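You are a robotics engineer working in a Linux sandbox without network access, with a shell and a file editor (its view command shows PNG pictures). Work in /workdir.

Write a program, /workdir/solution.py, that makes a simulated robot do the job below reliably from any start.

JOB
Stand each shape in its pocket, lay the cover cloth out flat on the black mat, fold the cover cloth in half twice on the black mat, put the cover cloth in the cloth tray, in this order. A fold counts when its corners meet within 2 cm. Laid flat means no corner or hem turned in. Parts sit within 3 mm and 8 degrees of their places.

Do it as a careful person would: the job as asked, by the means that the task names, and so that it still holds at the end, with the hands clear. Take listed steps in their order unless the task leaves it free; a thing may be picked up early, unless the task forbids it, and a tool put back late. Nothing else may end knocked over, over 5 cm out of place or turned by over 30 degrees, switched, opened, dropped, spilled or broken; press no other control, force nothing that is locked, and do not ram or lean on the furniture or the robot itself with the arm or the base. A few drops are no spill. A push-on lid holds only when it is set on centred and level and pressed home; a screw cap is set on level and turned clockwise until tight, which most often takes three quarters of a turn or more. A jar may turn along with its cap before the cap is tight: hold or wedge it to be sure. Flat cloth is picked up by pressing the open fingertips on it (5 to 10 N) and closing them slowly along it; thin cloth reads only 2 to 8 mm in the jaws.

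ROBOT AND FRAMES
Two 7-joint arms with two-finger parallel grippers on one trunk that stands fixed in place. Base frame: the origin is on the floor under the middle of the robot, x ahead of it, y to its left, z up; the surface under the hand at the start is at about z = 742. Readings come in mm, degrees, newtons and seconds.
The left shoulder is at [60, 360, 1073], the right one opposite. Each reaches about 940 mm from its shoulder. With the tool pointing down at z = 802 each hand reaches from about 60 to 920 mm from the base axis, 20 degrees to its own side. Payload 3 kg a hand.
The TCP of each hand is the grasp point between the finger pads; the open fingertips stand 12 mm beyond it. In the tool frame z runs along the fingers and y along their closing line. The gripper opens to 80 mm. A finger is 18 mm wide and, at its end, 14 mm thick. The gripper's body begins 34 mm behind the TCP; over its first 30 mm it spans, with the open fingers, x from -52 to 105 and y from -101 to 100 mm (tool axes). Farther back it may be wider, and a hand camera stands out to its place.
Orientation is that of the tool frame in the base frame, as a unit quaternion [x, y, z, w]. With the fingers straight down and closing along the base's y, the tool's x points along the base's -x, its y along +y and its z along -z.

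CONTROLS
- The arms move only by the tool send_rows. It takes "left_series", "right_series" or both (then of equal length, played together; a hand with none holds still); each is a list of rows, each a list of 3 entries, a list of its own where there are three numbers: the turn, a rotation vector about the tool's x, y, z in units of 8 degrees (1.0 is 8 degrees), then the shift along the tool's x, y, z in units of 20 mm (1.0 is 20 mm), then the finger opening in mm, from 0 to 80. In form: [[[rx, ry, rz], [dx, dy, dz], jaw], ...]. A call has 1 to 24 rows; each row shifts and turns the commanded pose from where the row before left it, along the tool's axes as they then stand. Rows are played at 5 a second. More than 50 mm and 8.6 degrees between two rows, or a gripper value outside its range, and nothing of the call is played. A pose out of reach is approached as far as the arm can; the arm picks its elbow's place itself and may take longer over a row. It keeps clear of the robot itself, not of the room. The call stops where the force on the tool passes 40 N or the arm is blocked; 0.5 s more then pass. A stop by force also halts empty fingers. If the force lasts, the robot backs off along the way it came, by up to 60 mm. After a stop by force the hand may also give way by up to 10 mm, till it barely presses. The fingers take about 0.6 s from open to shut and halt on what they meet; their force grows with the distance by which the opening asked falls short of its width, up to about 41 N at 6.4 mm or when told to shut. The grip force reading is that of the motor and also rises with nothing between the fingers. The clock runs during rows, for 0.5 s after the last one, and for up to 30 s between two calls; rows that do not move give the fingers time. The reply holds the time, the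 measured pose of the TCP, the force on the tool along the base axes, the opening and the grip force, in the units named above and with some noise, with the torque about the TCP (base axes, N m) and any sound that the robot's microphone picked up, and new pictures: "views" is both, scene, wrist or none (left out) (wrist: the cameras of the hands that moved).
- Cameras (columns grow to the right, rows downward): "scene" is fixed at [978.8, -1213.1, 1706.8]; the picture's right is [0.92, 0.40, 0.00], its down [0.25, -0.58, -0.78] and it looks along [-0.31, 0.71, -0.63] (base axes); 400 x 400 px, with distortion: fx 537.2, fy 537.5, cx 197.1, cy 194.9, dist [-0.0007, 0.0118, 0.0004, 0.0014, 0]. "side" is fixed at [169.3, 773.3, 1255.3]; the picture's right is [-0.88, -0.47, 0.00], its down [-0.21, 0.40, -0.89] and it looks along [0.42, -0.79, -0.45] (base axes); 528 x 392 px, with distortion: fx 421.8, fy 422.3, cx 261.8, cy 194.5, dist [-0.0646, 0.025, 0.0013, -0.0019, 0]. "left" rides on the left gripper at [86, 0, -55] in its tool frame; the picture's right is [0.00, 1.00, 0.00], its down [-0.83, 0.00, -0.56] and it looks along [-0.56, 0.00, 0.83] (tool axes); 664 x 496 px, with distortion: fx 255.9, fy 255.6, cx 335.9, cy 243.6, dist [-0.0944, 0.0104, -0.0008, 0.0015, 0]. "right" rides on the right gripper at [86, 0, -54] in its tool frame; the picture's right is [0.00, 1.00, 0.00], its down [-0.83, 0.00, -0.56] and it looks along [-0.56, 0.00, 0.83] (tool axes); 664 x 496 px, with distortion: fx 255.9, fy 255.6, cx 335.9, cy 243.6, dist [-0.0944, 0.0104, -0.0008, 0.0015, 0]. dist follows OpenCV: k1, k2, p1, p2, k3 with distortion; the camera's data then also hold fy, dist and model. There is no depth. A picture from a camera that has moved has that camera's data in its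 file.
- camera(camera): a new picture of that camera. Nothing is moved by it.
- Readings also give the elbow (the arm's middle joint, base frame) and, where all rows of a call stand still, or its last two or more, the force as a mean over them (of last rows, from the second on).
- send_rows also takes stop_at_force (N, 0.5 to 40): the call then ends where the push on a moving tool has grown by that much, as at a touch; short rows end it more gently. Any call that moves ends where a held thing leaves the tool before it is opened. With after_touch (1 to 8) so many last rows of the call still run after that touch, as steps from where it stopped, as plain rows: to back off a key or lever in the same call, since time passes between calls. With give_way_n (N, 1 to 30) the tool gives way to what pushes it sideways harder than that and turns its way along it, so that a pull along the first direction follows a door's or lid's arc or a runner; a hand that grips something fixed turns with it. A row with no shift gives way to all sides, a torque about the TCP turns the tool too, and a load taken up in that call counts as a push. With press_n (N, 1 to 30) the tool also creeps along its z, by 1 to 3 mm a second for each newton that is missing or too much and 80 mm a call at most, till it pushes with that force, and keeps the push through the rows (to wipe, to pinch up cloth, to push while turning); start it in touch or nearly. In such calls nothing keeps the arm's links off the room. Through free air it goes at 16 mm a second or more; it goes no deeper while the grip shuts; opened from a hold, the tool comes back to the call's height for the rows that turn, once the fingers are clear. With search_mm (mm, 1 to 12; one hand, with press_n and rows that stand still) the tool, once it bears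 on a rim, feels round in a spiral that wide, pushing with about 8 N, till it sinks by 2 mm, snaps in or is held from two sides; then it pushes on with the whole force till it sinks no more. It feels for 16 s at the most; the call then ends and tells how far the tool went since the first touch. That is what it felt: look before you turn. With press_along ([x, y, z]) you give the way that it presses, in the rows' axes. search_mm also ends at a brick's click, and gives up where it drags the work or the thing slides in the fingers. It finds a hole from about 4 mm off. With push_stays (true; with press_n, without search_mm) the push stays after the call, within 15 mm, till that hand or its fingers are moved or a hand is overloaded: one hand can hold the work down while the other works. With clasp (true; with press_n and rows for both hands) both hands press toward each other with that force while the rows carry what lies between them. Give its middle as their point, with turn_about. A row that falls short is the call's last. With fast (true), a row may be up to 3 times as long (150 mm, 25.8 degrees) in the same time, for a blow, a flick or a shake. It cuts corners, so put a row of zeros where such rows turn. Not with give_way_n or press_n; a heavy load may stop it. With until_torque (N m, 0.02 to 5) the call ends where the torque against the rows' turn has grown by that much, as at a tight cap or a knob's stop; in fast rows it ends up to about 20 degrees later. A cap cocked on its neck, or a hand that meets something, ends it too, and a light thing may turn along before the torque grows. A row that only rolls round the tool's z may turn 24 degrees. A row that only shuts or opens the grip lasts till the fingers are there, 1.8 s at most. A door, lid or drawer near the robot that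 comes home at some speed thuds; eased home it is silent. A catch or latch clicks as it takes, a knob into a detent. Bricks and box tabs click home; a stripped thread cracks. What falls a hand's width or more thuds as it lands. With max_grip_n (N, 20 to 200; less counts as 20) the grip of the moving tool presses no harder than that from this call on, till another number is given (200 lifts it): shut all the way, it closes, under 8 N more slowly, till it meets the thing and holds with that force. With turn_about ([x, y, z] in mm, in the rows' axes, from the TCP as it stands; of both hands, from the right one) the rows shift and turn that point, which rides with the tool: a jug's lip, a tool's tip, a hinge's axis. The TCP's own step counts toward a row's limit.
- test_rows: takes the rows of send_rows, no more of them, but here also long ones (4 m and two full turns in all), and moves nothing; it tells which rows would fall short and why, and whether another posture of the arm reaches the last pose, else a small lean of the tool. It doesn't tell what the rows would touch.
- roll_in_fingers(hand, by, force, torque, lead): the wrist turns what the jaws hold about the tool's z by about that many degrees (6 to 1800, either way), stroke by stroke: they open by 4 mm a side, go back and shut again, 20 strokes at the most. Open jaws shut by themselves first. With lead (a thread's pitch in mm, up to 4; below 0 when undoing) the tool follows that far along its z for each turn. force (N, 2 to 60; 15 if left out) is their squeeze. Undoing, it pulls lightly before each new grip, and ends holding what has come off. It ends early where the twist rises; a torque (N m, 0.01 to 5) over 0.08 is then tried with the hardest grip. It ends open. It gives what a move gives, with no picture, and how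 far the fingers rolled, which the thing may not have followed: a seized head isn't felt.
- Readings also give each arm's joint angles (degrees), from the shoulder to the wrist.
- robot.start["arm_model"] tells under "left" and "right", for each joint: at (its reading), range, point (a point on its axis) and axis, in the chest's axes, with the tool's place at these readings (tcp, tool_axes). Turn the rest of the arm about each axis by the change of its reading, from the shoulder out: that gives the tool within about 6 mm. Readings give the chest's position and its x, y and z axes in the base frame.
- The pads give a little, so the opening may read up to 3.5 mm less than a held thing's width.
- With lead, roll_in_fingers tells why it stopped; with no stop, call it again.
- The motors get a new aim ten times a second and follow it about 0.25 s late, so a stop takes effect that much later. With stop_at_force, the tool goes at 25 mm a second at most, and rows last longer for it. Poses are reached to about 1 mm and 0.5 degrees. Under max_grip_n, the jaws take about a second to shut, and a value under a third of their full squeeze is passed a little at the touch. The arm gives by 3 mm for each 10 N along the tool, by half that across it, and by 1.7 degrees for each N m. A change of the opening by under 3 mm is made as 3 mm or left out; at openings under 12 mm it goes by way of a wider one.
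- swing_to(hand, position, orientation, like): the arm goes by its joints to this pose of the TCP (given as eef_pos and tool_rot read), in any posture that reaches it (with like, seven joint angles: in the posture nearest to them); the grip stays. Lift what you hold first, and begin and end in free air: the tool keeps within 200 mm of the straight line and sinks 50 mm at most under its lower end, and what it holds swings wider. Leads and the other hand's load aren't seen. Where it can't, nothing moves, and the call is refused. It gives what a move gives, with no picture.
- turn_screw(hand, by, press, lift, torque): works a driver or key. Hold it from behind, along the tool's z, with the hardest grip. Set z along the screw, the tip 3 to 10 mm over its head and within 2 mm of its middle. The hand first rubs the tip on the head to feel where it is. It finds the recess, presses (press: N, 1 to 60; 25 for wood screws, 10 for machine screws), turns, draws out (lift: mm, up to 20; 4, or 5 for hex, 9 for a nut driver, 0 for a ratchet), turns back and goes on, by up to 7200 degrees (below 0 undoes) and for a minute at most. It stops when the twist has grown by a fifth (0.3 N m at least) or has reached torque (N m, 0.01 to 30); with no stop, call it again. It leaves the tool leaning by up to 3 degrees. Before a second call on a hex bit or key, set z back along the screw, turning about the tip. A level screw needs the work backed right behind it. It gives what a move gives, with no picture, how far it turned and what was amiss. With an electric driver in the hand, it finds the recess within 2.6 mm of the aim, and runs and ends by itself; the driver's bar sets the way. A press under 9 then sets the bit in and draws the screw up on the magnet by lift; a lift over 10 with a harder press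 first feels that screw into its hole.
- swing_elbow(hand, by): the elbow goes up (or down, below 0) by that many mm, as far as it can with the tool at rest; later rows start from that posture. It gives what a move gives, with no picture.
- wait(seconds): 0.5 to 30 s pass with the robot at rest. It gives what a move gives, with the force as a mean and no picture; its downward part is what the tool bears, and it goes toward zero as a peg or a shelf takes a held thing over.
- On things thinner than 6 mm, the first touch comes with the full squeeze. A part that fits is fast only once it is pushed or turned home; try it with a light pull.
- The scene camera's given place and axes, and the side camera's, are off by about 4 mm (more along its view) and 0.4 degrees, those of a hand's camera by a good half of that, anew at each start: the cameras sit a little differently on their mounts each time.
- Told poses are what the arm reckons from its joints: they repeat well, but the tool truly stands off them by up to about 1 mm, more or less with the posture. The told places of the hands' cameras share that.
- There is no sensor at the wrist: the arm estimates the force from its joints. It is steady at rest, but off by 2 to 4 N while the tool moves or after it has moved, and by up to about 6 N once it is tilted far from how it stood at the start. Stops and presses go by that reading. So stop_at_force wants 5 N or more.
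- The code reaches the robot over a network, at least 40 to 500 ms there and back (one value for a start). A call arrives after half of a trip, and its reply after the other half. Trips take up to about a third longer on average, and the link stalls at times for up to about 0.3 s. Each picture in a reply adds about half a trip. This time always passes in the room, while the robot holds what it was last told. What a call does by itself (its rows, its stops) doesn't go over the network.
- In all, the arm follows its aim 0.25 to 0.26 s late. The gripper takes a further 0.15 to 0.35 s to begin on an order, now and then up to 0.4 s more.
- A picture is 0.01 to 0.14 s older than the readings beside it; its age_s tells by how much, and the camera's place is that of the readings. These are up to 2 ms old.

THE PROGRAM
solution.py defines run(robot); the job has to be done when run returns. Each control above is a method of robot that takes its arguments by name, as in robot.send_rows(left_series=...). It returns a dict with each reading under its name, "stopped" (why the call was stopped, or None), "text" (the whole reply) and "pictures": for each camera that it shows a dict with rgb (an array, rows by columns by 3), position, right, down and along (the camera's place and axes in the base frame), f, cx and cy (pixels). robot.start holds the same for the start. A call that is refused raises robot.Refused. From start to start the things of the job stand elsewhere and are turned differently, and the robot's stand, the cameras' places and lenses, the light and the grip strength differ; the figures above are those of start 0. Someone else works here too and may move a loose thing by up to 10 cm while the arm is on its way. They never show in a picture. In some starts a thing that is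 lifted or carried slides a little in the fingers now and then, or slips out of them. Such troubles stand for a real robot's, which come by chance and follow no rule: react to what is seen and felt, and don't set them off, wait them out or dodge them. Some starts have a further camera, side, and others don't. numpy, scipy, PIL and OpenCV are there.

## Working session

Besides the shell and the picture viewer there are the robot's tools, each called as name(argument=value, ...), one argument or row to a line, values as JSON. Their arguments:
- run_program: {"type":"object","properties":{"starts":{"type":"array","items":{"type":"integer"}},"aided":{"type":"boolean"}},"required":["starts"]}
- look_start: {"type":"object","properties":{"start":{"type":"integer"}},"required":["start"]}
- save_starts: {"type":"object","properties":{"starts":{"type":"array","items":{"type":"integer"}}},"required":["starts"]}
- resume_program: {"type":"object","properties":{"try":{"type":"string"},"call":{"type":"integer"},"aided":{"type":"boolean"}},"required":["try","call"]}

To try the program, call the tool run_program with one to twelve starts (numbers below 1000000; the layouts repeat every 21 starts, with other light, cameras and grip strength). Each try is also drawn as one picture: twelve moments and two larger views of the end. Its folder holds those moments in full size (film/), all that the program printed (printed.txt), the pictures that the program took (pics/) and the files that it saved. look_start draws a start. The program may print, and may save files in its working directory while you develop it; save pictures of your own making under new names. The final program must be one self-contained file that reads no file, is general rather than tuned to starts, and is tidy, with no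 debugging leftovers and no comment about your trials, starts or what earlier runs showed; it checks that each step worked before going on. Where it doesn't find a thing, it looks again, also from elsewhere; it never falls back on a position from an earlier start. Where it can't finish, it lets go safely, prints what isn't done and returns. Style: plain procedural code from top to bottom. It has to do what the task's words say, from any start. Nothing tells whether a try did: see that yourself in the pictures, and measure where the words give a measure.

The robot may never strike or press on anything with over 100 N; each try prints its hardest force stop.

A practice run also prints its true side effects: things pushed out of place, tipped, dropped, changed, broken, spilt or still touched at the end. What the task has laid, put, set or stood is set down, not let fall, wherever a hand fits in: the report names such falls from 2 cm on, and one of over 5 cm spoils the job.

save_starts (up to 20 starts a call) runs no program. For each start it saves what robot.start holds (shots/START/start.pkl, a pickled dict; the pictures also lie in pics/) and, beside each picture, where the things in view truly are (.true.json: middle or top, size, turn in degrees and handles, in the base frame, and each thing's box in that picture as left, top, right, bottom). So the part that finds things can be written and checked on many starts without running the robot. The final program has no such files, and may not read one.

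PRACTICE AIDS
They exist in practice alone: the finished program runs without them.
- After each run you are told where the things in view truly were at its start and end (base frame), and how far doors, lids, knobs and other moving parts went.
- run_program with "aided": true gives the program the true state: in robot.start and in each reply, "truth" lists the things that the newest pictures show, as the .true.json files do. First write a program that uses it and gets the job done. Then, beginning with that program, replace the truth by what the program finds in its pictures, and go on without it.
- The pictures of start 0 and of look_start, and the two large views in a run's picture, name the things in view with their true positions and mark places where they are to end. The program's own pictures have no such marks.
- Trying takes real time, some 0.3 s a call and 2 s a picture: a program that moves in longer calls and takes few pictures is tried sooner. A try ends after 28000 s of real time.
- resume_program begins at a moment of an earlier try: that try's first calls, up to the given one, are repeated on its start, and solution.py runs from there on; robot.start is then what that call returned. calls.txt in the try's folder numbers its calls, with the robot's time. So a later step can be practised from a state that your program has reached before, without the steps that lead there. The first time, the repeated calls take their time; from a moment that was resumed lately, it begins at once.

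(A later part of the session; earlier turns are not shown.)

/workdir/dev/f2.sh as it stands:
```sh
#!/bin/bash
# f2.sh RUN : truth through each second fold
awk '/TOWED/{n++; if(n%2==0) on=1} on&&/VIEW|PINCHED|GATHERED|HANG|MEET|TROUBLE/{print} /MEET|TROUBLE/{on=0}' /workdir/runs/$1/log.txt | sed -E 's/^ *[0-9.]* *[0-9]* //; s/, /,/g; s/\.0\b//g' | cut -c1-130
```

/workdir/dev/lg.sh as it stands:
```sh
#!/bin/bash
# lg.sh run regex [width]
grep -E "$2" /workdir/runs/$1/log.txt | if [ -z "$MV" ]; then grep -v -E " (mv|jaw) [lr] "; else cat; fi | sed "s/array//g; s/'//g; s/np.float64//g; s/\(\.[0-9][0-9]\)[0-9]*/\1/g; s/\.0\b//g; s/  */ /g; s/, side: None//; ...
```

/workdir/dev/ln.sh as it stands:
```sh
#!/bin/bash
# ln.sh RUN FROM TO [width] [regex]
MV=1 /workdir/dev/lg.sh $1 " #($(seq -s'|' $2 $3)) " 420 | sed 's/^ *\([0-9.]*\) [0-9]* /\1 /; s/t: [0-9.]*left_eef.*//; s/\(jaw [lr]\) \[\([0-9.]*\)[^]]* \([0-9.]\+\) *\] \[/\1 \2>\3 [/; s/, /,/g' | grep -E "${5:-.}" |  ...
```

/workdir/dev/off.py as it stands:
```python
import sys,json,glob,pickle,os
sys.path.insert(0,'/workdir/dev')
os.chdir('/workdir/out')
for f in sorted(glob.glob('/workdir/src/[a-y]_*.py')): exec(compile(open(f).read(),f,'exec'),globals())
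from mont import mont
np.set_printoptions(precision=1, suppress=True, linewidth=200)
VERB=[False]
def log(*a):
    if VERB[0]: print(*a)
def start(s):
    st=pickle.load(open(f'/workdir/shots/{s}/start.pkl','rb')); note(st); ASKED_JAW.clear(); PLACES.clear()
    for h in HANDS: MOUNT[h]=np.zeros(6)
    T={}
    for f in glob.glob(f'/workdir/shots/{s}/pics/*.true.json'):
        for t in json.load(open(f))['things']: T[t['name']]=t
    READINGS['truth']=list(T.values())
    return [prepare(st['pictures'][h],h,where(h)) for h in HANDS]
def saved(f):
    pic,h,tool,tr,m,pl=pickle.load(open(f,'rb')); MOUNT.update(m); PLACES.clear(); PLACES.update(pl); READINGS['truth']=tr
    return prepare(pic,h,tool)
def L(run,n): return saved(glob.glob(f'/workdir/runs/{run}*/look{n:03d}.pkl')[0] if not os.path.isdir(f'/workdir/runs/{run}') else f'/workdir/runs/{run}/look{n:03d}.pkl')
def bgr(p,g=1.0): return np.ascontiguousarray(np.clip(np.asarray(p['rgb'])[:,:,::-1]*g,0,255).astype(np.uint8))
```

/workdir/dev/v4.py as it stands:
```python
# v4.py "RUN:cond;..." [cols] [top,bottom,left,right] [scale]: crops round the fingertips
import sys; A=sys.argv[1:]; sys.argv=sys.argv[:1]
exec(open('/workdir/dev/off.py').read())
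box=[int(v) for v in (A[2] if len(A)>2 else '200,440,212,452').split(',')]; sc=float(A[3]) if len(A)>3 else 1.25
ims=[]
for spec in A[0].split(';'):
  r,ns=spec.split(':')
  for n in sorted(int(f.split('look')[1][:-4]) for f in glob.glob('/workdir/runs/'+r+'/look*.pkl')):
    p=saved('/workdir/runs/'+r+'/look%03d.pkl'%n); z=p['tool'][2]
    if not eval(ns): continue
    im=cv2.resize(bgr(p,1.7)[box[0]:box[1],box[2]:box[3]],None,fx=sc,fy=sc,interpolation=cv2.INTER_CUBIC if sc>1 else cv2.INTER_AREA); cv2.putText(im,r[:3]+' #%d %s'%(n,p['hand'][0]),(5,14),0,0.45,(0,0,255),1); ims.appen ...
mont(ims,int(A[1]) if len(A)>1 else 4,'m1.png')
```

resume_program(
  try="077_start9",
  call=163,
  aided=true,
)

```text
start 9: the program ran to its end; ended at 325 s after 35 calls; force stops 0; side effects: none; picture: runs/090_start9/film.png
truly, at the start (base frame, mm): shape board middle [791.0, 302.0, 750.0], turned 121.0 degrees; square prism middle [570.0, 311.0, 762.0], turned 44.0 degrees; thick cylinder middle [508.0, 276.0, 758.0], turned -99.0 degrees; hexagonal prism middle [573.0, 213.0, 761.0], turned 175.0 degrees; triangular prism middle [495.0, 375.0, 760.0], turned 155.0 degrees; thin cylinder middle [636.0, 219.0, 765.0], turned -152.0 degrees; flat slab middle [487.0, 205.0, 758.0], turned -113.0 degrees; diamond prism middle [555.0, 457.0, 760.0], turned 86.0 degrees; oval prism middle [597.0, 374.0, 759.0], turned -108.0 degrees; cover cloth middle [673.0, -42.0, 763.0], its own corners [[542.0, -13.0, 752.0], [644.0, -115.0, 743.0], [698.0, -39.0, 797.0], [692.0, 82.0, 743.0]], 28% lying open; black mat top [680.0, -70.0, 742.0], turned -90.0 degrees; cloth tray top [708.0, -458.0, 744.0], turned -81.0 degrees; cloth tray middle [708.0, -458.0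, 757.0], turned -81.0 degrees
truly, at the end (base frame, mm): shape board middle [791.0, 302.0, 750.0], turned 121.0 degrees; square prism middle [570.0, 311.0, 762.0], turned 44.0 degrees; thick cylinder middle [508.0, 276.0, 758.0], turned -99.0 degrees; hexagonal prism middle [573.0, 213.0, 761.0], turned 175.0 degrees; triangular prism middle [495.0, 375.0, 760.0], turned 155.0 degrees; thin cylinder middle [636.0, 219.0, 765.0], turned -152.0 degrees; flat slab middle [487.0, 205.0, 758.0], turned -113.0 degrees; diamond prism middle [555.0, 457.0, 760.0], turned 86.0 degrees; oval prism middle [597.0, 374.0, 759.0], turned -108.0 degrees; cover cloth middle [574.0, -37.0, 745.0], its own corners [[485.0, 53.0, 751.0], [483.0, 49.0, 744.0], [484.0, 46.0, 744.0], [494.0, 54.0, 743.0]], 25% lying open; black mat top [680.0, -70.0, 742.0], turned -90.0 degrees; cloth tray top [708.0, -458.0, 744.0], turned -81.0 degrees; cloth tray middle [708.0, -458.0, 757.0], turned -81.0 degrees
```

```bash
cd /workdir; dev/f2.sh 090_start9 | head -30; dev/ln.sh 090_start9 13 40 125 "jaw l|mv l" | head -20; python3 dev/v4.py "090_start9:z<850" 3 "150,420,150,520" 1.0
```

```text
#11 PINCHED [2.6] ([[497,34,750],[498,32,743],[867,37,743],[859,41,743]],0.48,759)
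#15 GATHERED ([[507,43,749],[507,41,743],[859,43,743],[852,46,743]],0.47,763)
#20 PINCHED [3.5,2.6] ([[507,44,749],[508,41,743],[853,49,743],[846,51,743]],0.46,761)
#23 GATHERED ([[511,47,750],[512,45,743],[852,51,743],[845,53,743]],0.46,770)
#26 PINCHED [3.2,2.6] ([[511,47,750],[512,45,743],[852,50,743],[845,53,743]],0.46,762)
#28 HANG ([[394,50,775],[403,45,770],[409,48,767],[412,49,775]],0.06,959)
#30 HANG laid ([[461,55,751],[460,51,744],[461,48,744],[471,56,743]],0.24,772)
#32 HANG leaned ([[483,53,751],[482,49,744],[483,46,744],[492,55,743]],0.24,773) [20.893640453775674,47.53961079226485]
#35 HANG off ([[485,53,751],[483,49,744],[484,46,744],[494,54,743]],0.25,759)
292.4 #13 jaw l 58>58 [680.1,43.1,756.4] F [-1.8,0.6,7] w 58.2 0.8 
295.7 #14 jaw l 58.2>38. [680,42.1,756.6] F [-1,0.3,6.2] w 37.1 0.7 
296.7 #16 mv l [680,42,767,-89,0,-3,38] err [-0.5 0.8 -3.7 0. 0.1 -0.1] F [-0.1,0.5,1.2] w 36.8 0 q [7,53,23,90,-24,40,-49] 
298.3 #17 jaw l 28>16 [679.3,42.9,763.6] F [0.1,0.5,1.2] w 15.7 0.1 
299.3 #18 mv l [680,42,758,-89,0,-3,16] err [-0.1 0.4 -0.1 0. 0.1 -0.1] F [-1,0.1,1] w 15.7 0.1 q [7,54,23,89,-24,40,-49] 
300.8 #19 jaw l 12>0 [679.8,42.5,758.1] F [-1,-0.1,0.9] w 3.5 33.8 
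302.4 #21 mv l [680,42,778,-89,0,-3,0] err [ 0.3 -0.6 0.3 -0. 0. 0. ] F [-1.6,-1.4,1.5] w 3.5 34.1 q [6,52,24,90,-24,41,-49] 
303.4 #22 jaw l [14] [680.2,41.5,778.4] F [-1.1,-1.2,1.8] w 14.4 0.1 
305.2 #24 mv l [680,42,758,-89,0,-3,14] err [ 0.6 -0.4 -0.1 0. 0. 0. ] F [-0.6,0.1,1.4] w 14.4 0 q [7,54,23,89,-24,40,-49] 
306.4 #25 jaw l 12>0 [680.3,41.8,758] F [-0.8,0.2,1] w 3.2 33.9 
311.7 #27 mv l [411,44,955,-90,0,-3,0] err [ 0.5 -0.1 0.7 0.2 -0.2 -0.2] F [-0.8,-4.6,0] w 3.2 34.2 q [0,-5,42,142,9,40,-55] 
318 #29 mv l [626,44,768,-90,0,-3,0] err [-0.2 -1.2 0.2 -0.2 -0. -0.1] F [-1.3,-1.4,1.2] w 3.2 34.2 q [6,46,24,103,-25,34,-46
320.2 #31 mv l [658,44,770,-90,-30,-3,0] err [ 0.6 -0.2 -0.4 0.3 0.3 0.1] F [-2.3,-4.3,1.6] w 3.2 33.8 q [8,68,29,59,-12,83,-
321.4 #33 jaw l [20] [657.7,44.8,769.3] F [0.7,-0.1,1.9] w 20.2 0 
322.6 #34 mv l [704,45,774,-90,-30,-3,20] err [-14.3 0.6 -0.3 -0.3 -0.3 0. ] F [-1.5,0.1,1.4] w 20.2 0.1 q [15,83,26,28,-11,9
324.7 #35 mv l [663,59,880,-90,-30,-3,20] err [ 0.2 -1. -0.2 0. 0. 0. ] F [-1.6,-0.2,1.8] w 20.2 0.1 q [6,58,28,62,-8,91,-61]
```

View /workdir/out/m1.png

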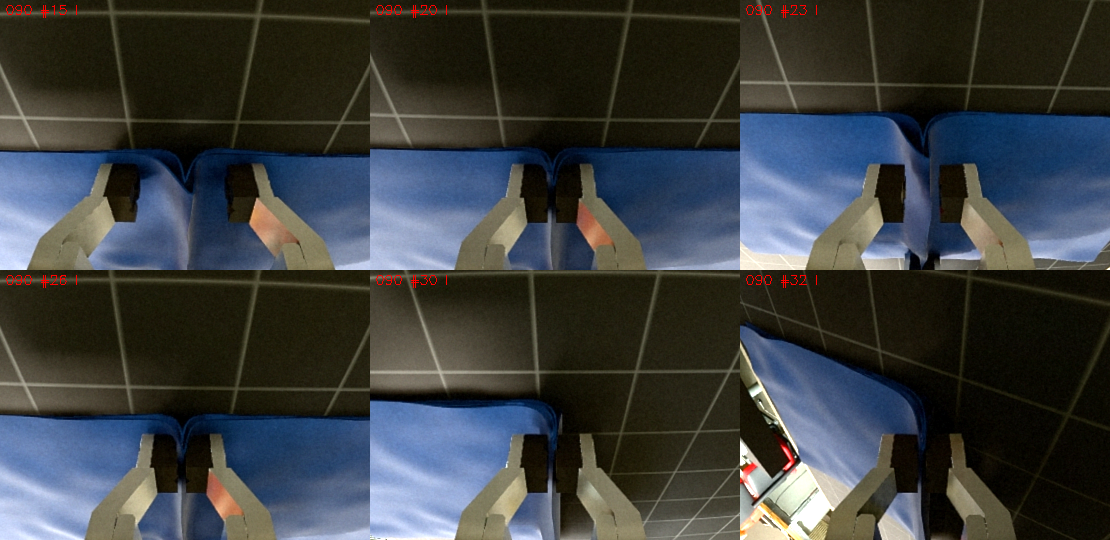

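```bash
cd /workdir && wc -l src/*.py && cat dev/build.sh && cat src/a_base.py
```

```text
  449 src/a_base.py
  722 src/b_shapes.py
  624 src/c_cloth.py
   20 src/z_main.py
 1815 total
#!/bin/bash
# build.sh [main file] ; with "final" strips the development lines
cd /workdir
if [ "$1" = final ]; then cat src/[a-y]_*.py src/z_main.py | grep -v '#D$' > solution.py
else cat src/[a-y]_*.py ${1:-src/z_main.py} > solution.py; fi
python3 -m py_compile solution.py && wc -l solution.py
"""Stands eight shapes in their pockets, lays the cloth flat, folds it twice and puts it in the tray.

Lengths are in mm and angles in degrees, in the base frame. A pose is the array
[x, y, z, yaw, lean_x, lean_y, jaw]: yaw is the heading in which the hand's camera faces, and lean is
how far the fingers point away from straight down, as a vector in the plane of the table.
"""
import itertools

import cv2
import numpy as np
from scipy.optimize import least_squares
from scipy.spatial.transform import Rotation
import time, pickle, traceback  #D

HANDS = ("left", "right")
SIDE = {"left": 1.0, "right": -1.0}
OTHER = {"left": "right", "right": "left"}
TABLE_Z = 740.0
MAT_Z = 742.0
MAT_HALF = 218.0
GRID_LINES = np.arange(-180, 181, 40.0)

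READINGS = {}                                       # the robot's latest readings
ASKED_JAW = {}                                      # the opening last asked of each hand
MOUNT = {hand: np.zeros(6) for hand in HANDS}       # turn and shift of each camera on its mount
PLACES = {}                                         # where things were last seen


class Trouble(Exception):
    """A step did not work out."""


DEV = {'t0': time.time(), 'n': 0}  #D
def log(*a):  #D
    if 'file' not in DEV: DEV['file'] = open('log.txt', 'w'); np.set_printoptions(precision=1, suppress=True, linewidth=250)  #D
    print('%6.1f %4d #%d' % (READINGS.get('t', 0), time.time() - DEV['t0'], DEV['n'] - 1), *[str(x).replace('\n', '') for x in a], file=DEV['file'], flush=True)  #D
def truth(name):  #D
    return next((t for t in READINGS.get('truth') or [] if t['name'] == name), {})  #D
# ---------------------------------------------------------------- geometry

def norm(vector):
    return float(np.linalg.norm(vector))


def unit(vector):
    return np.asarray(vector, float) / max(norm(vector), 1e-9)


def wrap(angle, period=360.0):
    return (angle + period / 2) % period - period / 2


def heading(vector):
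    return float(np.degrees(np.arctan2(vector[1], vector[0])))


def toward(angle):
    return np.stack([np.cos(np.radians(angle)), np.sin(np.radians(angle))], -1)


def placed(points, place):
    """Points of a thing's own plane, with the thing at place = (x, y, yaw)."""
    return np.asarray(points, float) @ np.array([toward(place[2]), toward(place[2] + 90)]) + place[:2]


def at_height(points, z):
    points = np.asarray(points, float)
    return np.concatenate([points, np.full(points.shape[:-1] + (1,), z)], -1)


def rectangle(half_x, half_y):
    return np.array([[half_x, half_y], [-half_x, half_y], [-half_x, -half_y], [half_x, -half_y]], float)


def hull(points):
    points = np.asarray(points, float)
    return points[cv2.convexHull(points.astype(np.float32), returnPoints=False)[:, 0]]


def ring_points(ring, count):
    """So many points, evenly spread along a closed line."""
    ring = np.vstack([ring, ring[:1]])
    way = np.append(0, np.cumsum(np.linalg.norm(np.diff(ring, axis=0), axis=1)))
    stops = np.linspace(0, way[-1], count, endpoint=False)
    return np.column_stack([np.interp(stops, way, values) for values in ring.T])


def side_normals(polygon):
    """Outward normals of the sides of a counter-clockwise polygon."""
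    sides = np.roll(polygon, -1, 0) - polygon
    return sides[:, ::-1] * [1, -1] / np.linalg.norm(sides, axis=1, keepdims=True)


def along_sides(polygon, spacing):
    """Points spread along a polygon's sides, and their outward normals."""
    points, normals = [], []
    for start, end, normal in zip(polygon, np.roll(polygon, -1, 0), side_normals(polygon)):
        count = max(1, round(norm(end - start) / spacing))
        points += [start + (end - start) * (k + 0.5) / count for k in range(count)]
        normals += [normal] * count
    return np.array(points), np.array(normals)


def gap_between(first, second):
    """The room between two convex polygons; below zero where they overlap."""
    ways = np.vstack([side_normals(first), -side_normals(second)]).T
    return float(((second @ ways).min(0) - (first @ ways).max(0)).max())


# ---------------------------------------------------------------- moving

def pose(xy, z, yaw=0.0, lean=(0, 0), jaw=np.nan):
    return np.array([xy[0], xy[1], z, yaw, lean[0], lean[1], jaw], float)


def shifted(start, by=(0, 0), z=None, up=0.0, jaw=np.nan):
    return pose(start[:2] + by, (start[2] if z is None else z) + up, start[3], start[4:6], jaw)


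def lean_matrix(lean):
    return Rotation.from_rotvec([lean[1], -lean[0], 0], degrees=True).as_matrix()


def tool_axes(target):
    spin = Rotation.from_euler("z", target[3], degrees=True).as_matrix()
    return lean_matrix(target[4:6]) @ spin @ np.diag([-1.0, 1.0, -1.0])


def shoulder(hand):
    return np.array([60.0, 360.0 * SIDE[hand], 1073.0])


def outward(hand, xy):
    return unit(np.asarray(xy[:2]) - shoulder(hand)[:2])


def easy_yaw(hand, xy):
    """The yaw in the middle of the wrist's range at this place."""
    return heading(outward(hand, xy)) - 45 * SIDE[hand]


def wrist_yaw(hand, yaw, xy):
    """The yaw within the wrist's range that comes nearest to this heading."""
    middle = easy_yaw(hand, xy)
    return middle + float(np.clip(wrap(yaw - middle), -150, 150))


def spare_reach(hand, target):
    """How much farther the arm could stretch at this pose."""
    fingers = tool_axes(target)[:, 2]
    arm = target[:3] - 207 * fingers - shoulder(hand)
    along = arm @ fingers
    return 712 - float(np.hypot(along, norm(arm - along * fingers) - 88))


def within_reach(hand, target):
    """The pose, drawn toward the shoulder as far as need be."""
    while spare_reach(hand, target) < 25:
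        target = shifted(target, -10 * outward(hand, target), jaw=target[6])
    return target


def note(reply):
    READINGS.update(reply)
    DEV['n'] += 1  #D
    if time.time() - DEV['t0'] > DEV.get('limit', 1e9): raise TimeoutError  #D
    return reply


def where(hand):
    axes = Rotation.from_quat(READINGS[hand + "_tool_rot"]).as_matrix()
    position = READINGS[hand + "_eef_pos"]
    lean = unit(axes[:2, 2]) * np.degrees(np.arccos(np.clip(-axes[2, 2], -1, 1)))
    yaw = heading(-(lean_matrix(lean).T @ axes)[:2, 0])
    by_joint = heading(outward(hand, position)) + SIDE[hand] * READINGS[hand + "_joint angles"][6]
    return pose(position, position[2], by_joint + wrap(yaw - by_joint), lean, ASKED_JAW.get(hand, opening(hand)))


def opening(hand):
    return float(np.clip(READINGS[hand + "_grip_width"], 0, 80))


def move(robot, paths, step=45.0, **options):
    """Leads each hand through its poses, the hands in step with each other. Tells whether all arrived."""
    paths = {hand: np.vstack([where(hand), path]) for hand, path in paths.items()}
    turn_step = 22.0 if options.get("fast") else 7.8
    rows = {hand: [] for hand in paths}
    for leg in range(1, len(next(iter(paths.values())))):
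        changes = [path[leg] - path[leg - 1] for path in paths.values()]
        count = int(max(max(norm(change[:3]) / step, norm(change[3:6] * [1, 1.15, 1.15]) / turn_step)
                        for change in changes)) + 1
        for hand, path in paths.items():
            if np.isnan(path[leg, 6]):
                path[leg, 6] = path[leg - 1, 6]
            between = np.linspace(path[leg - 1], path[leg], count + 1)
            for before, after in zip(between, between[1:]):
                to_tool = tool_axes(before).T
                turn = Rotation.from_matrix(to_tool @ tool_axes(after)).as_rotvec(degrees=True)
                shift = to_tool @ (after[:3] - before[:3])
                rows[hand].append([(turn / 8).tolist(), (shift / 20).tolist(), float(path[leg, 6])])
    for first in range(0, len(next(iter(rows.values()))), 24):
        series = {hand + "_series": rows[hand][first:first + 24] for hand in paths}
        if note(robot.send_rows(**series, **options))["stopped"]:
            log('   stopped:', READINGS['stopped'][:120])  #D
            break
    ASKED_JAW.update({hand: path[-1, 6] for hand, path in paths.items()})
    misses = [where(hand) - path[-1] for hand, path in paths.items()]
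    for (h, w), m in zip(paths.items(), misses): log('  mv', h[0], np.round(w[-1]).astype(int).tolist(), 'err', m[:6], 'F', READINGS[h + '_wrist_force'], 'w', opening(h), READINGS[h + '_grip_force'], 'q', np.round(READINGS[h + '_joint angles']).astype(int).tolist(), READINGS['text'].split('chest axes')[1].partition('\n')[2][:300], READINGS['text'][:200] if norm(m[:3]) > 8 and not READINGS['stopped'] else '')  #D
    return not READINGS["stopped"] and all(norm(miss[:3]) < 8 and norm(miss[3:6]) < 4 for miss in misses)


def go(robot, paths, step=45.0, **options):
    """A move that has to arrive; while it merely falls short, it is taken up again from where it halted."""
    for _ in range(6):
        lines = {hand: np.vstack([where(hand), path]) for hand, path in paths.items()}
        if move(robot, paths, step, **options):
            return
        if READINGS["stopped"]:
            break
        line = np.hstack([lines[hand][:, :6] - where(hand)[:6] for hand in paths])
        distances = np.linalg.norm(line, axis=1)
        leg = np.argmin(distances[:-1] + distances[1:] - np.linalg.norm(np.diff(line, axis=0), axis=1))
        paths = {hand: lines[hand][leg + 1:] for hand in paths}
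    raise Trouble("a hand did not get to its place")


def travel(robot, hand, target):
    """Takes a hand through free air, rising first and sinking last; by its joints if need be."""
    start = where(hand)
    top = max(start[2], target[2])
    path = [shifted(start, z=min(top, max(start[2], 850))), shifted(target, z=min(top, max(target[2], 850))), target]
    if move(robot, {hand: path}) or move(robot, {hand: [shifted(where(hand), z=path[0][2])] + path[1:]}):
        return
    try:
        note(robot.swing_to(hand=hand, position=path[1][:3].tolist(),
                            orientation=Rotation.from_matrix(tool_axes(target)).as_quat().tolist()))
    except robot.Refused as refusal:
        raise Trouble("a hand cannot get to its place") from refusal
    log('SWUNG', hand, where(hand))  #D
    last = target.copy()
    last[3] = where(hand)[3] + wrap(target[3] - where(hand)[3])
    go(robot, {hand: last})


def hold_still(robot, hands, jaws, **options):
    """Rows that only set the fingers' opening."""
    rows = [[[0, 0, 0], [0, 0, 0], float(jaw)] for jaw in jaws]
    note(robot.send_rows(**{hand + "_series": rows for hand in hands}, **options))
    ASKED_JAW.update({hand: float(jaws[-1]) for hand in hands})
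    for h in hands: log('  jaw', h[0], jaws, READINGS[h + '_eef_pos'], 'F', READINGS[h + '_wrist_force'], 'w', opening(h), READINGS[h + '_grip_force'], READINGS['stopped'] or '', READINGS['text'].split('chest axes')[1].partition('\n')[2][:300])  #D


def straighten_arm(robot, hand):
    """Brings an elbow that has wandered back up, with the hand in free air."""
    joints = list(READINGS[hand + "_joint angles"])
    if max(abs(joints[0]), abs(joints[2])) > 45:
        try:
            note(robot.swing_to(hand=hand, position=READINGS[hand + "_eef_pos"], orientation=READINGS[hand + "_tool_rot"],
                                like=[10, 20, 5, joints[3], 0, 60, joints[6]]))
        except robot.Refused:
            print(f"The {hand} arm keeps its posture.")
        log('ELBOW', hand, joints, READINGS[hand + "_joint angles"])  #D


def stand_aside(robot, hand):
    rest = pose((430, 430 * SIDE[hand]), 1000)
    if norm((where(hand) - rest)[:3]) > 30:
        travel(robot, hand, rest)


# ---------------------------------------------------------------- seeing

def camera_frame(picture, mount=None):
    """The camera's place and its axes (right, down, along), set right by how it sits on its mount."""
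    mount = MOUNT[picture["hand"]] if mount is None else mount
    axes = np.array([picture["right"], picture["down"], picture["along"]], float).T
    return picture["position"] + axes @ mount[3:], axes @ Rotation.from_rotvec(mount[:3], degrees=True).as_matrix()


def to_rays(picture, points, mount=None):
    """Points of the room as the pinhole camera sees them, at unit depth."""
    origin, axes = camera_frame(picture, mount)
    local = (points - origin) @ axes
    return local[..., :2] / np.maximum(local[..., 2:], 1e-3)


def to_pixels(picture, points):
    x, y = np.moveaxis(np.clip(to_rays(picture, points), -4, 4), -1, 0)
    k1, k2, p1, p2, k3 = picture["dist"]
    r = x * x + y * y
    gain = 1 + r * (k1 + r * (k2 + r * k3))
    return np.stack([picture["cx"] + picture["f"] * (x * gain + 2 * p1 * x * y + p2 * (r + 2 * x * x)),
                     picture["cy"] + picture["fy"] * (y * gain + 2 * p2 * x * y + p1 * (r + 2 * y * y))], -1)


def pixel_rays(picture, pixels):
    lens = np.array([[picture["f"], 0, picture["cx"]], [0, picture["fy"], picture["cy"]], [0, 0, 1]])
    return cv2.undistortPointsIter(np.asarray(pixels, float).reshape(-1, 1, 2), lens, np.array(picture["dist"], float),
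                                   None, None, (cv2.TERM_CRITERIA_COUNT, 25, 0))[:, 0]


def onto_plane(picture, rays, z, mount=None):
    origin, axes = camera_frame(picture, mount)
    ways = at_height(rays, 1.0) @ axes.T
    return origin[:2] + ways[..., :2] * (z - origin[2]) / np.minimum(ways[..., 2:], -1e-3)


def depth_at(picture, ray, z):
    return float((at_height(onto_plane(picture, ray, z), z) - picture["position"]) @ np.array(picture["along"]))


def prepare(picture, hand, tool):
    """Adds white-balanced colours, and a mask of what the hand's own gripper leaves in view."""
    picture = dict(picture, hand=hand, tool=tool, position=np.array(picture["position"], float))
    rgb = cv2.GaussianBlur(np.asarray(picture["rgb"], np.float32), (0, 0), 0.7)
    height, width = rgb.shape[:2]
    gripper_white = rgb[int(0.92 * height):int(0.98 * height), int(0.3 * width):int(0.7 * width)].mean((0, 1))
    picture["colour"] = rgb * (gripper_white.mean() / gripper_white)
    picture["hsv"] = cv2.cvtColor(picture["colour"], cv2.COLOR_RGB2HSV)
    picture["grey"] = picture["colour"].mean(2)
    free = np.zeros((height, width), np.uint8)
    free[3:int(0.81 * height), 3:-3] = 1
    half = tool[6] / 2
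    tip = [(x, y, z) for x in (-10, 10) for y in (half - 1, half + 16) for z in (17, -9)]
    link = [(x, y, z) for x in (-13, 13) for y, z in ((half + 3, -9), (half + 19, -9), (half / 2 + 8, -38), (half / 2 + 44, -34))]
    for side, part in itertools.product((-1, 1), (tip, link)):
        corners = (np.array(part) * [1, side, 1]) @ tool_axes(tool).T + tool[:3]
        cv2.fillConvexPoly(free, hull(to_pixels(picture, corners)).astype(np.int32), 0)
    picture["free"] = cv2.erode(free, np.ones((5, 5), np.uint8))
    return picture


def look(robot, hand):
    picture = note(robot.camera(camera=hand))["pictures"][hand]
    pickle.dump((picture, hand, shifted(where(hand), jaw=opening(hand)), READINGS.get('truth'), MOUNT, PLACES), open('look%03d.pkl' % (DEV['n'] - 1), 'wb'))  #D
    return prepare(picture, hand, shifted(where(hand), jaw=opening(hand)))


def sample(picture, layer, points):
    """What a layer of the picture holds at a grid of points of the room; zero outside the picture."""
    pixels = to_pixels(picture, points).astype(np.float32)
    return cv2.remap(np.asarray(layer, np.float32), pixels[..., 0], pixels[..., 1], cv2.INTER_LINEAR)


def floor_grid(low, high, cell, z):
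    """The points of a level map whose rows run along x and whose columns run along y."""
    xs, ys = np.arange(low[0], high[0], cell), np.arange(low[1], high[1], cell)
    return at_height(np.stack(np.meshgrid(xs, ys, indexing="ij"), -1), z)


def disc(radius):
    return cv2.getStructuringElement(cv2.MORPH_ELLIPSE, (2 * radius + 1, 2 * radius + 1))


def colour_mask(picture, colour):
    """A colour is a hue, its range and the least saturation. Deep shade may look yellow, so yellow must show more clearly."""
    hue, hue_range, least_saturation = colour
    hues, saturations, values = np.moveaxis(picture["hsv"], -1, 0)
    least_chroma = np.maximum(least_saturation * values, 14 + 0.58 * values * (abs(hue - 50) < 15))
    return (abs(wrap(hues - hue)) < hue_range) & (saturations * values > least_chroma)


def peak_offsets(response, offsets):
    """Where each row of the response peaks, and how high."""
    rows = np.arange(len(response))
    best = np.clip(response.argmax(1), 1, len(offsets) - 2)
    before, top, after = (response[rows, best + k] for k in (-1, 0, 1))
    fraction = np.clip((after - before) / np.maximum(4 * top - 2 * before - 2 * after, 1e-6), -0.5, 0.5)
    return offsets[best] + fraction * (offsets[1] - offsets[0]), top


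# ---------------------------------------------------------------- the mat and the cameras' mounts

def mat_outline():
    return PLACES["mat"] + rectangle(MAT_HALF, MAT_HALF)


def locate_mat(pictures):
    """The middle of the dark square with light table all round it."""
    grid = floor_grid((100, -650), (1100, 450), 4.0, MAT_Z)
    dark = np.zeros(grid.shape[:2], np.float32)
    for picture in pictures:
        red = picture["colour"][..., 0]
        light = red > 0.5 * np.percentile(red[picture["free"] > 0], 92)
        dark += sample(picture, np.where(light, -1.0, 1.0) * picture["free"], grid)
    offsets = abs(np.arange(-60, 61) * 4.0)
    beyond = np.maximum.outer(offsets, offsets) - MAT_HALF
    pattern = -np.sign(beyond) * (abs(beyond) < 16)
    score = cv2.filter2D(np.clip(dark, -1, 1), -1, pattern / abs(pattern).sum(), borderType=cv2.BORDER_CONSTANT)
    log('mat score', score.max())  #D
    if score.max() < 0.45:
        raise Trouble("the mat is not to be seen")
    return grid[np.unravel_index(score.argmax(), score.shape)][:2]


def trace_grid(picture, mat, search):
    """Finds the mat's printed lines: the rays to them, their places on the mat and their normals."""
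    lines = np.array([(line, along) for line in GRID_LINES for along in np.arange(-205, 206, 10.0)])
    points = np.vstack([lines, lines[:, ::-1]])
    normals = np.repeat(np.eye(2), len(lines), 0)
    offsets = np.arange(-search - 4, search + 4.1, 0.5)
    probes = at_height(placed(points[:, None] + normals[:, None] * offsets[:, None], mat), MAT_Z)
    grey = cv2.GaussianBlur(sample(picture, picture["grey"], probes), (5, 1), 1.2)
    ridge = grey[:, 8:-8] / (np.maximum(grey[:, :-16], grey[:, 16:]) + 3)
    found, strength = peak_offsets(grey[:, 8:-8] * (ridge > 1.12), offsets[8:-8])
    plain = picture["free"] * (picture["hsv"][..., 1] * picture["hsv"][..., 2] < 16)
    seen = at_height(placed(points + normals * found[:, None], mat), MAT_Z)
    near = np.linalg.norm(seen - picture["position"], axis=1) < 1.7 * (picture["position"][2] - MAT_Z)
    good = (strength > 0) & near & (sample(picture, plain, probes).min(1) > 0.5)
    return to_rays(picture, seen[good]), points[good], normals[good]


def grid_misfit(guess, traces):
    """Guess holds the mat's place and both mounts; the mounts are expected to be only a little off."""
    mounts = dict(zip(HANDS, guess[3:].reshape(2, 6)))
    misfits = [mount / [0.25, 0.25, 0.25, 2.5, 2.5, 3.5] for mount in mounts.values()]
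    for picture, (rays, points, normals) in traces:
        seen = onto_plane(picture, rays, MAT_Z, mounts[picture["hand"]])
        misfits.append(((seen - placed(points, guess[:3])) * normals).sum(1))
    return np.concatenate(misfits)


def fit_mounts(pictures, middle):
    """Settles the mat's place and the cameras' mounts so that all pictures agree on the grid."""
    guess = np.concatenate([middle, [0], MOUNT["left"], MOUNT["right"]])
    for search in (12, 5, 2):
        traces = [(picture, trace_grid(picture, guess[:3], search)) for picture in pictures]
        guess = least_squares(grid_misfit, guess, args=(traces,), loss="soft_l1", f_scale=0.5).x
        MOUNT.update(zip(HANDS, guess[3:].reshape(2, 6)))
    log('MOUNT', np.round(guess, 2).tolist(), [len(t[1][0]) for t in traces], 'rms', np.median(abs(grid_misfit(guess, traces))), truth('black mat').get('top'))  #D
    return guess[:2]


def study_mat(robot):
    pictures = [look(robot, hand) for hand in HANDS]
    try:
        middle = locate_mat(pictures)
    except Trouble:
        for hand in HANDS:
            travel(robot, hand, pose((600, 200 * SIDE[hand] - 80), 1100, lean=(-12, 0)))
            pictures.append(look(robot, hand))
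        middle = locate_mat(pictures)
    for hand in reversed(HANDS):
        stand_aside(robot, OTHER[hand])
        for offset, yaw in (((-130, 20), 0), ((-60, 150), -80), ((0, 150), -160)):
            spot = middle + np.array(offset) * [1, SIDE[hand]]
            travel(robot, hand, pose(spot, 910, yaw * SIDE[hand]))
            pictures.append(look(robot, hand))
    PLACES["mat"] = fit_mounts(pictures, middle)
```

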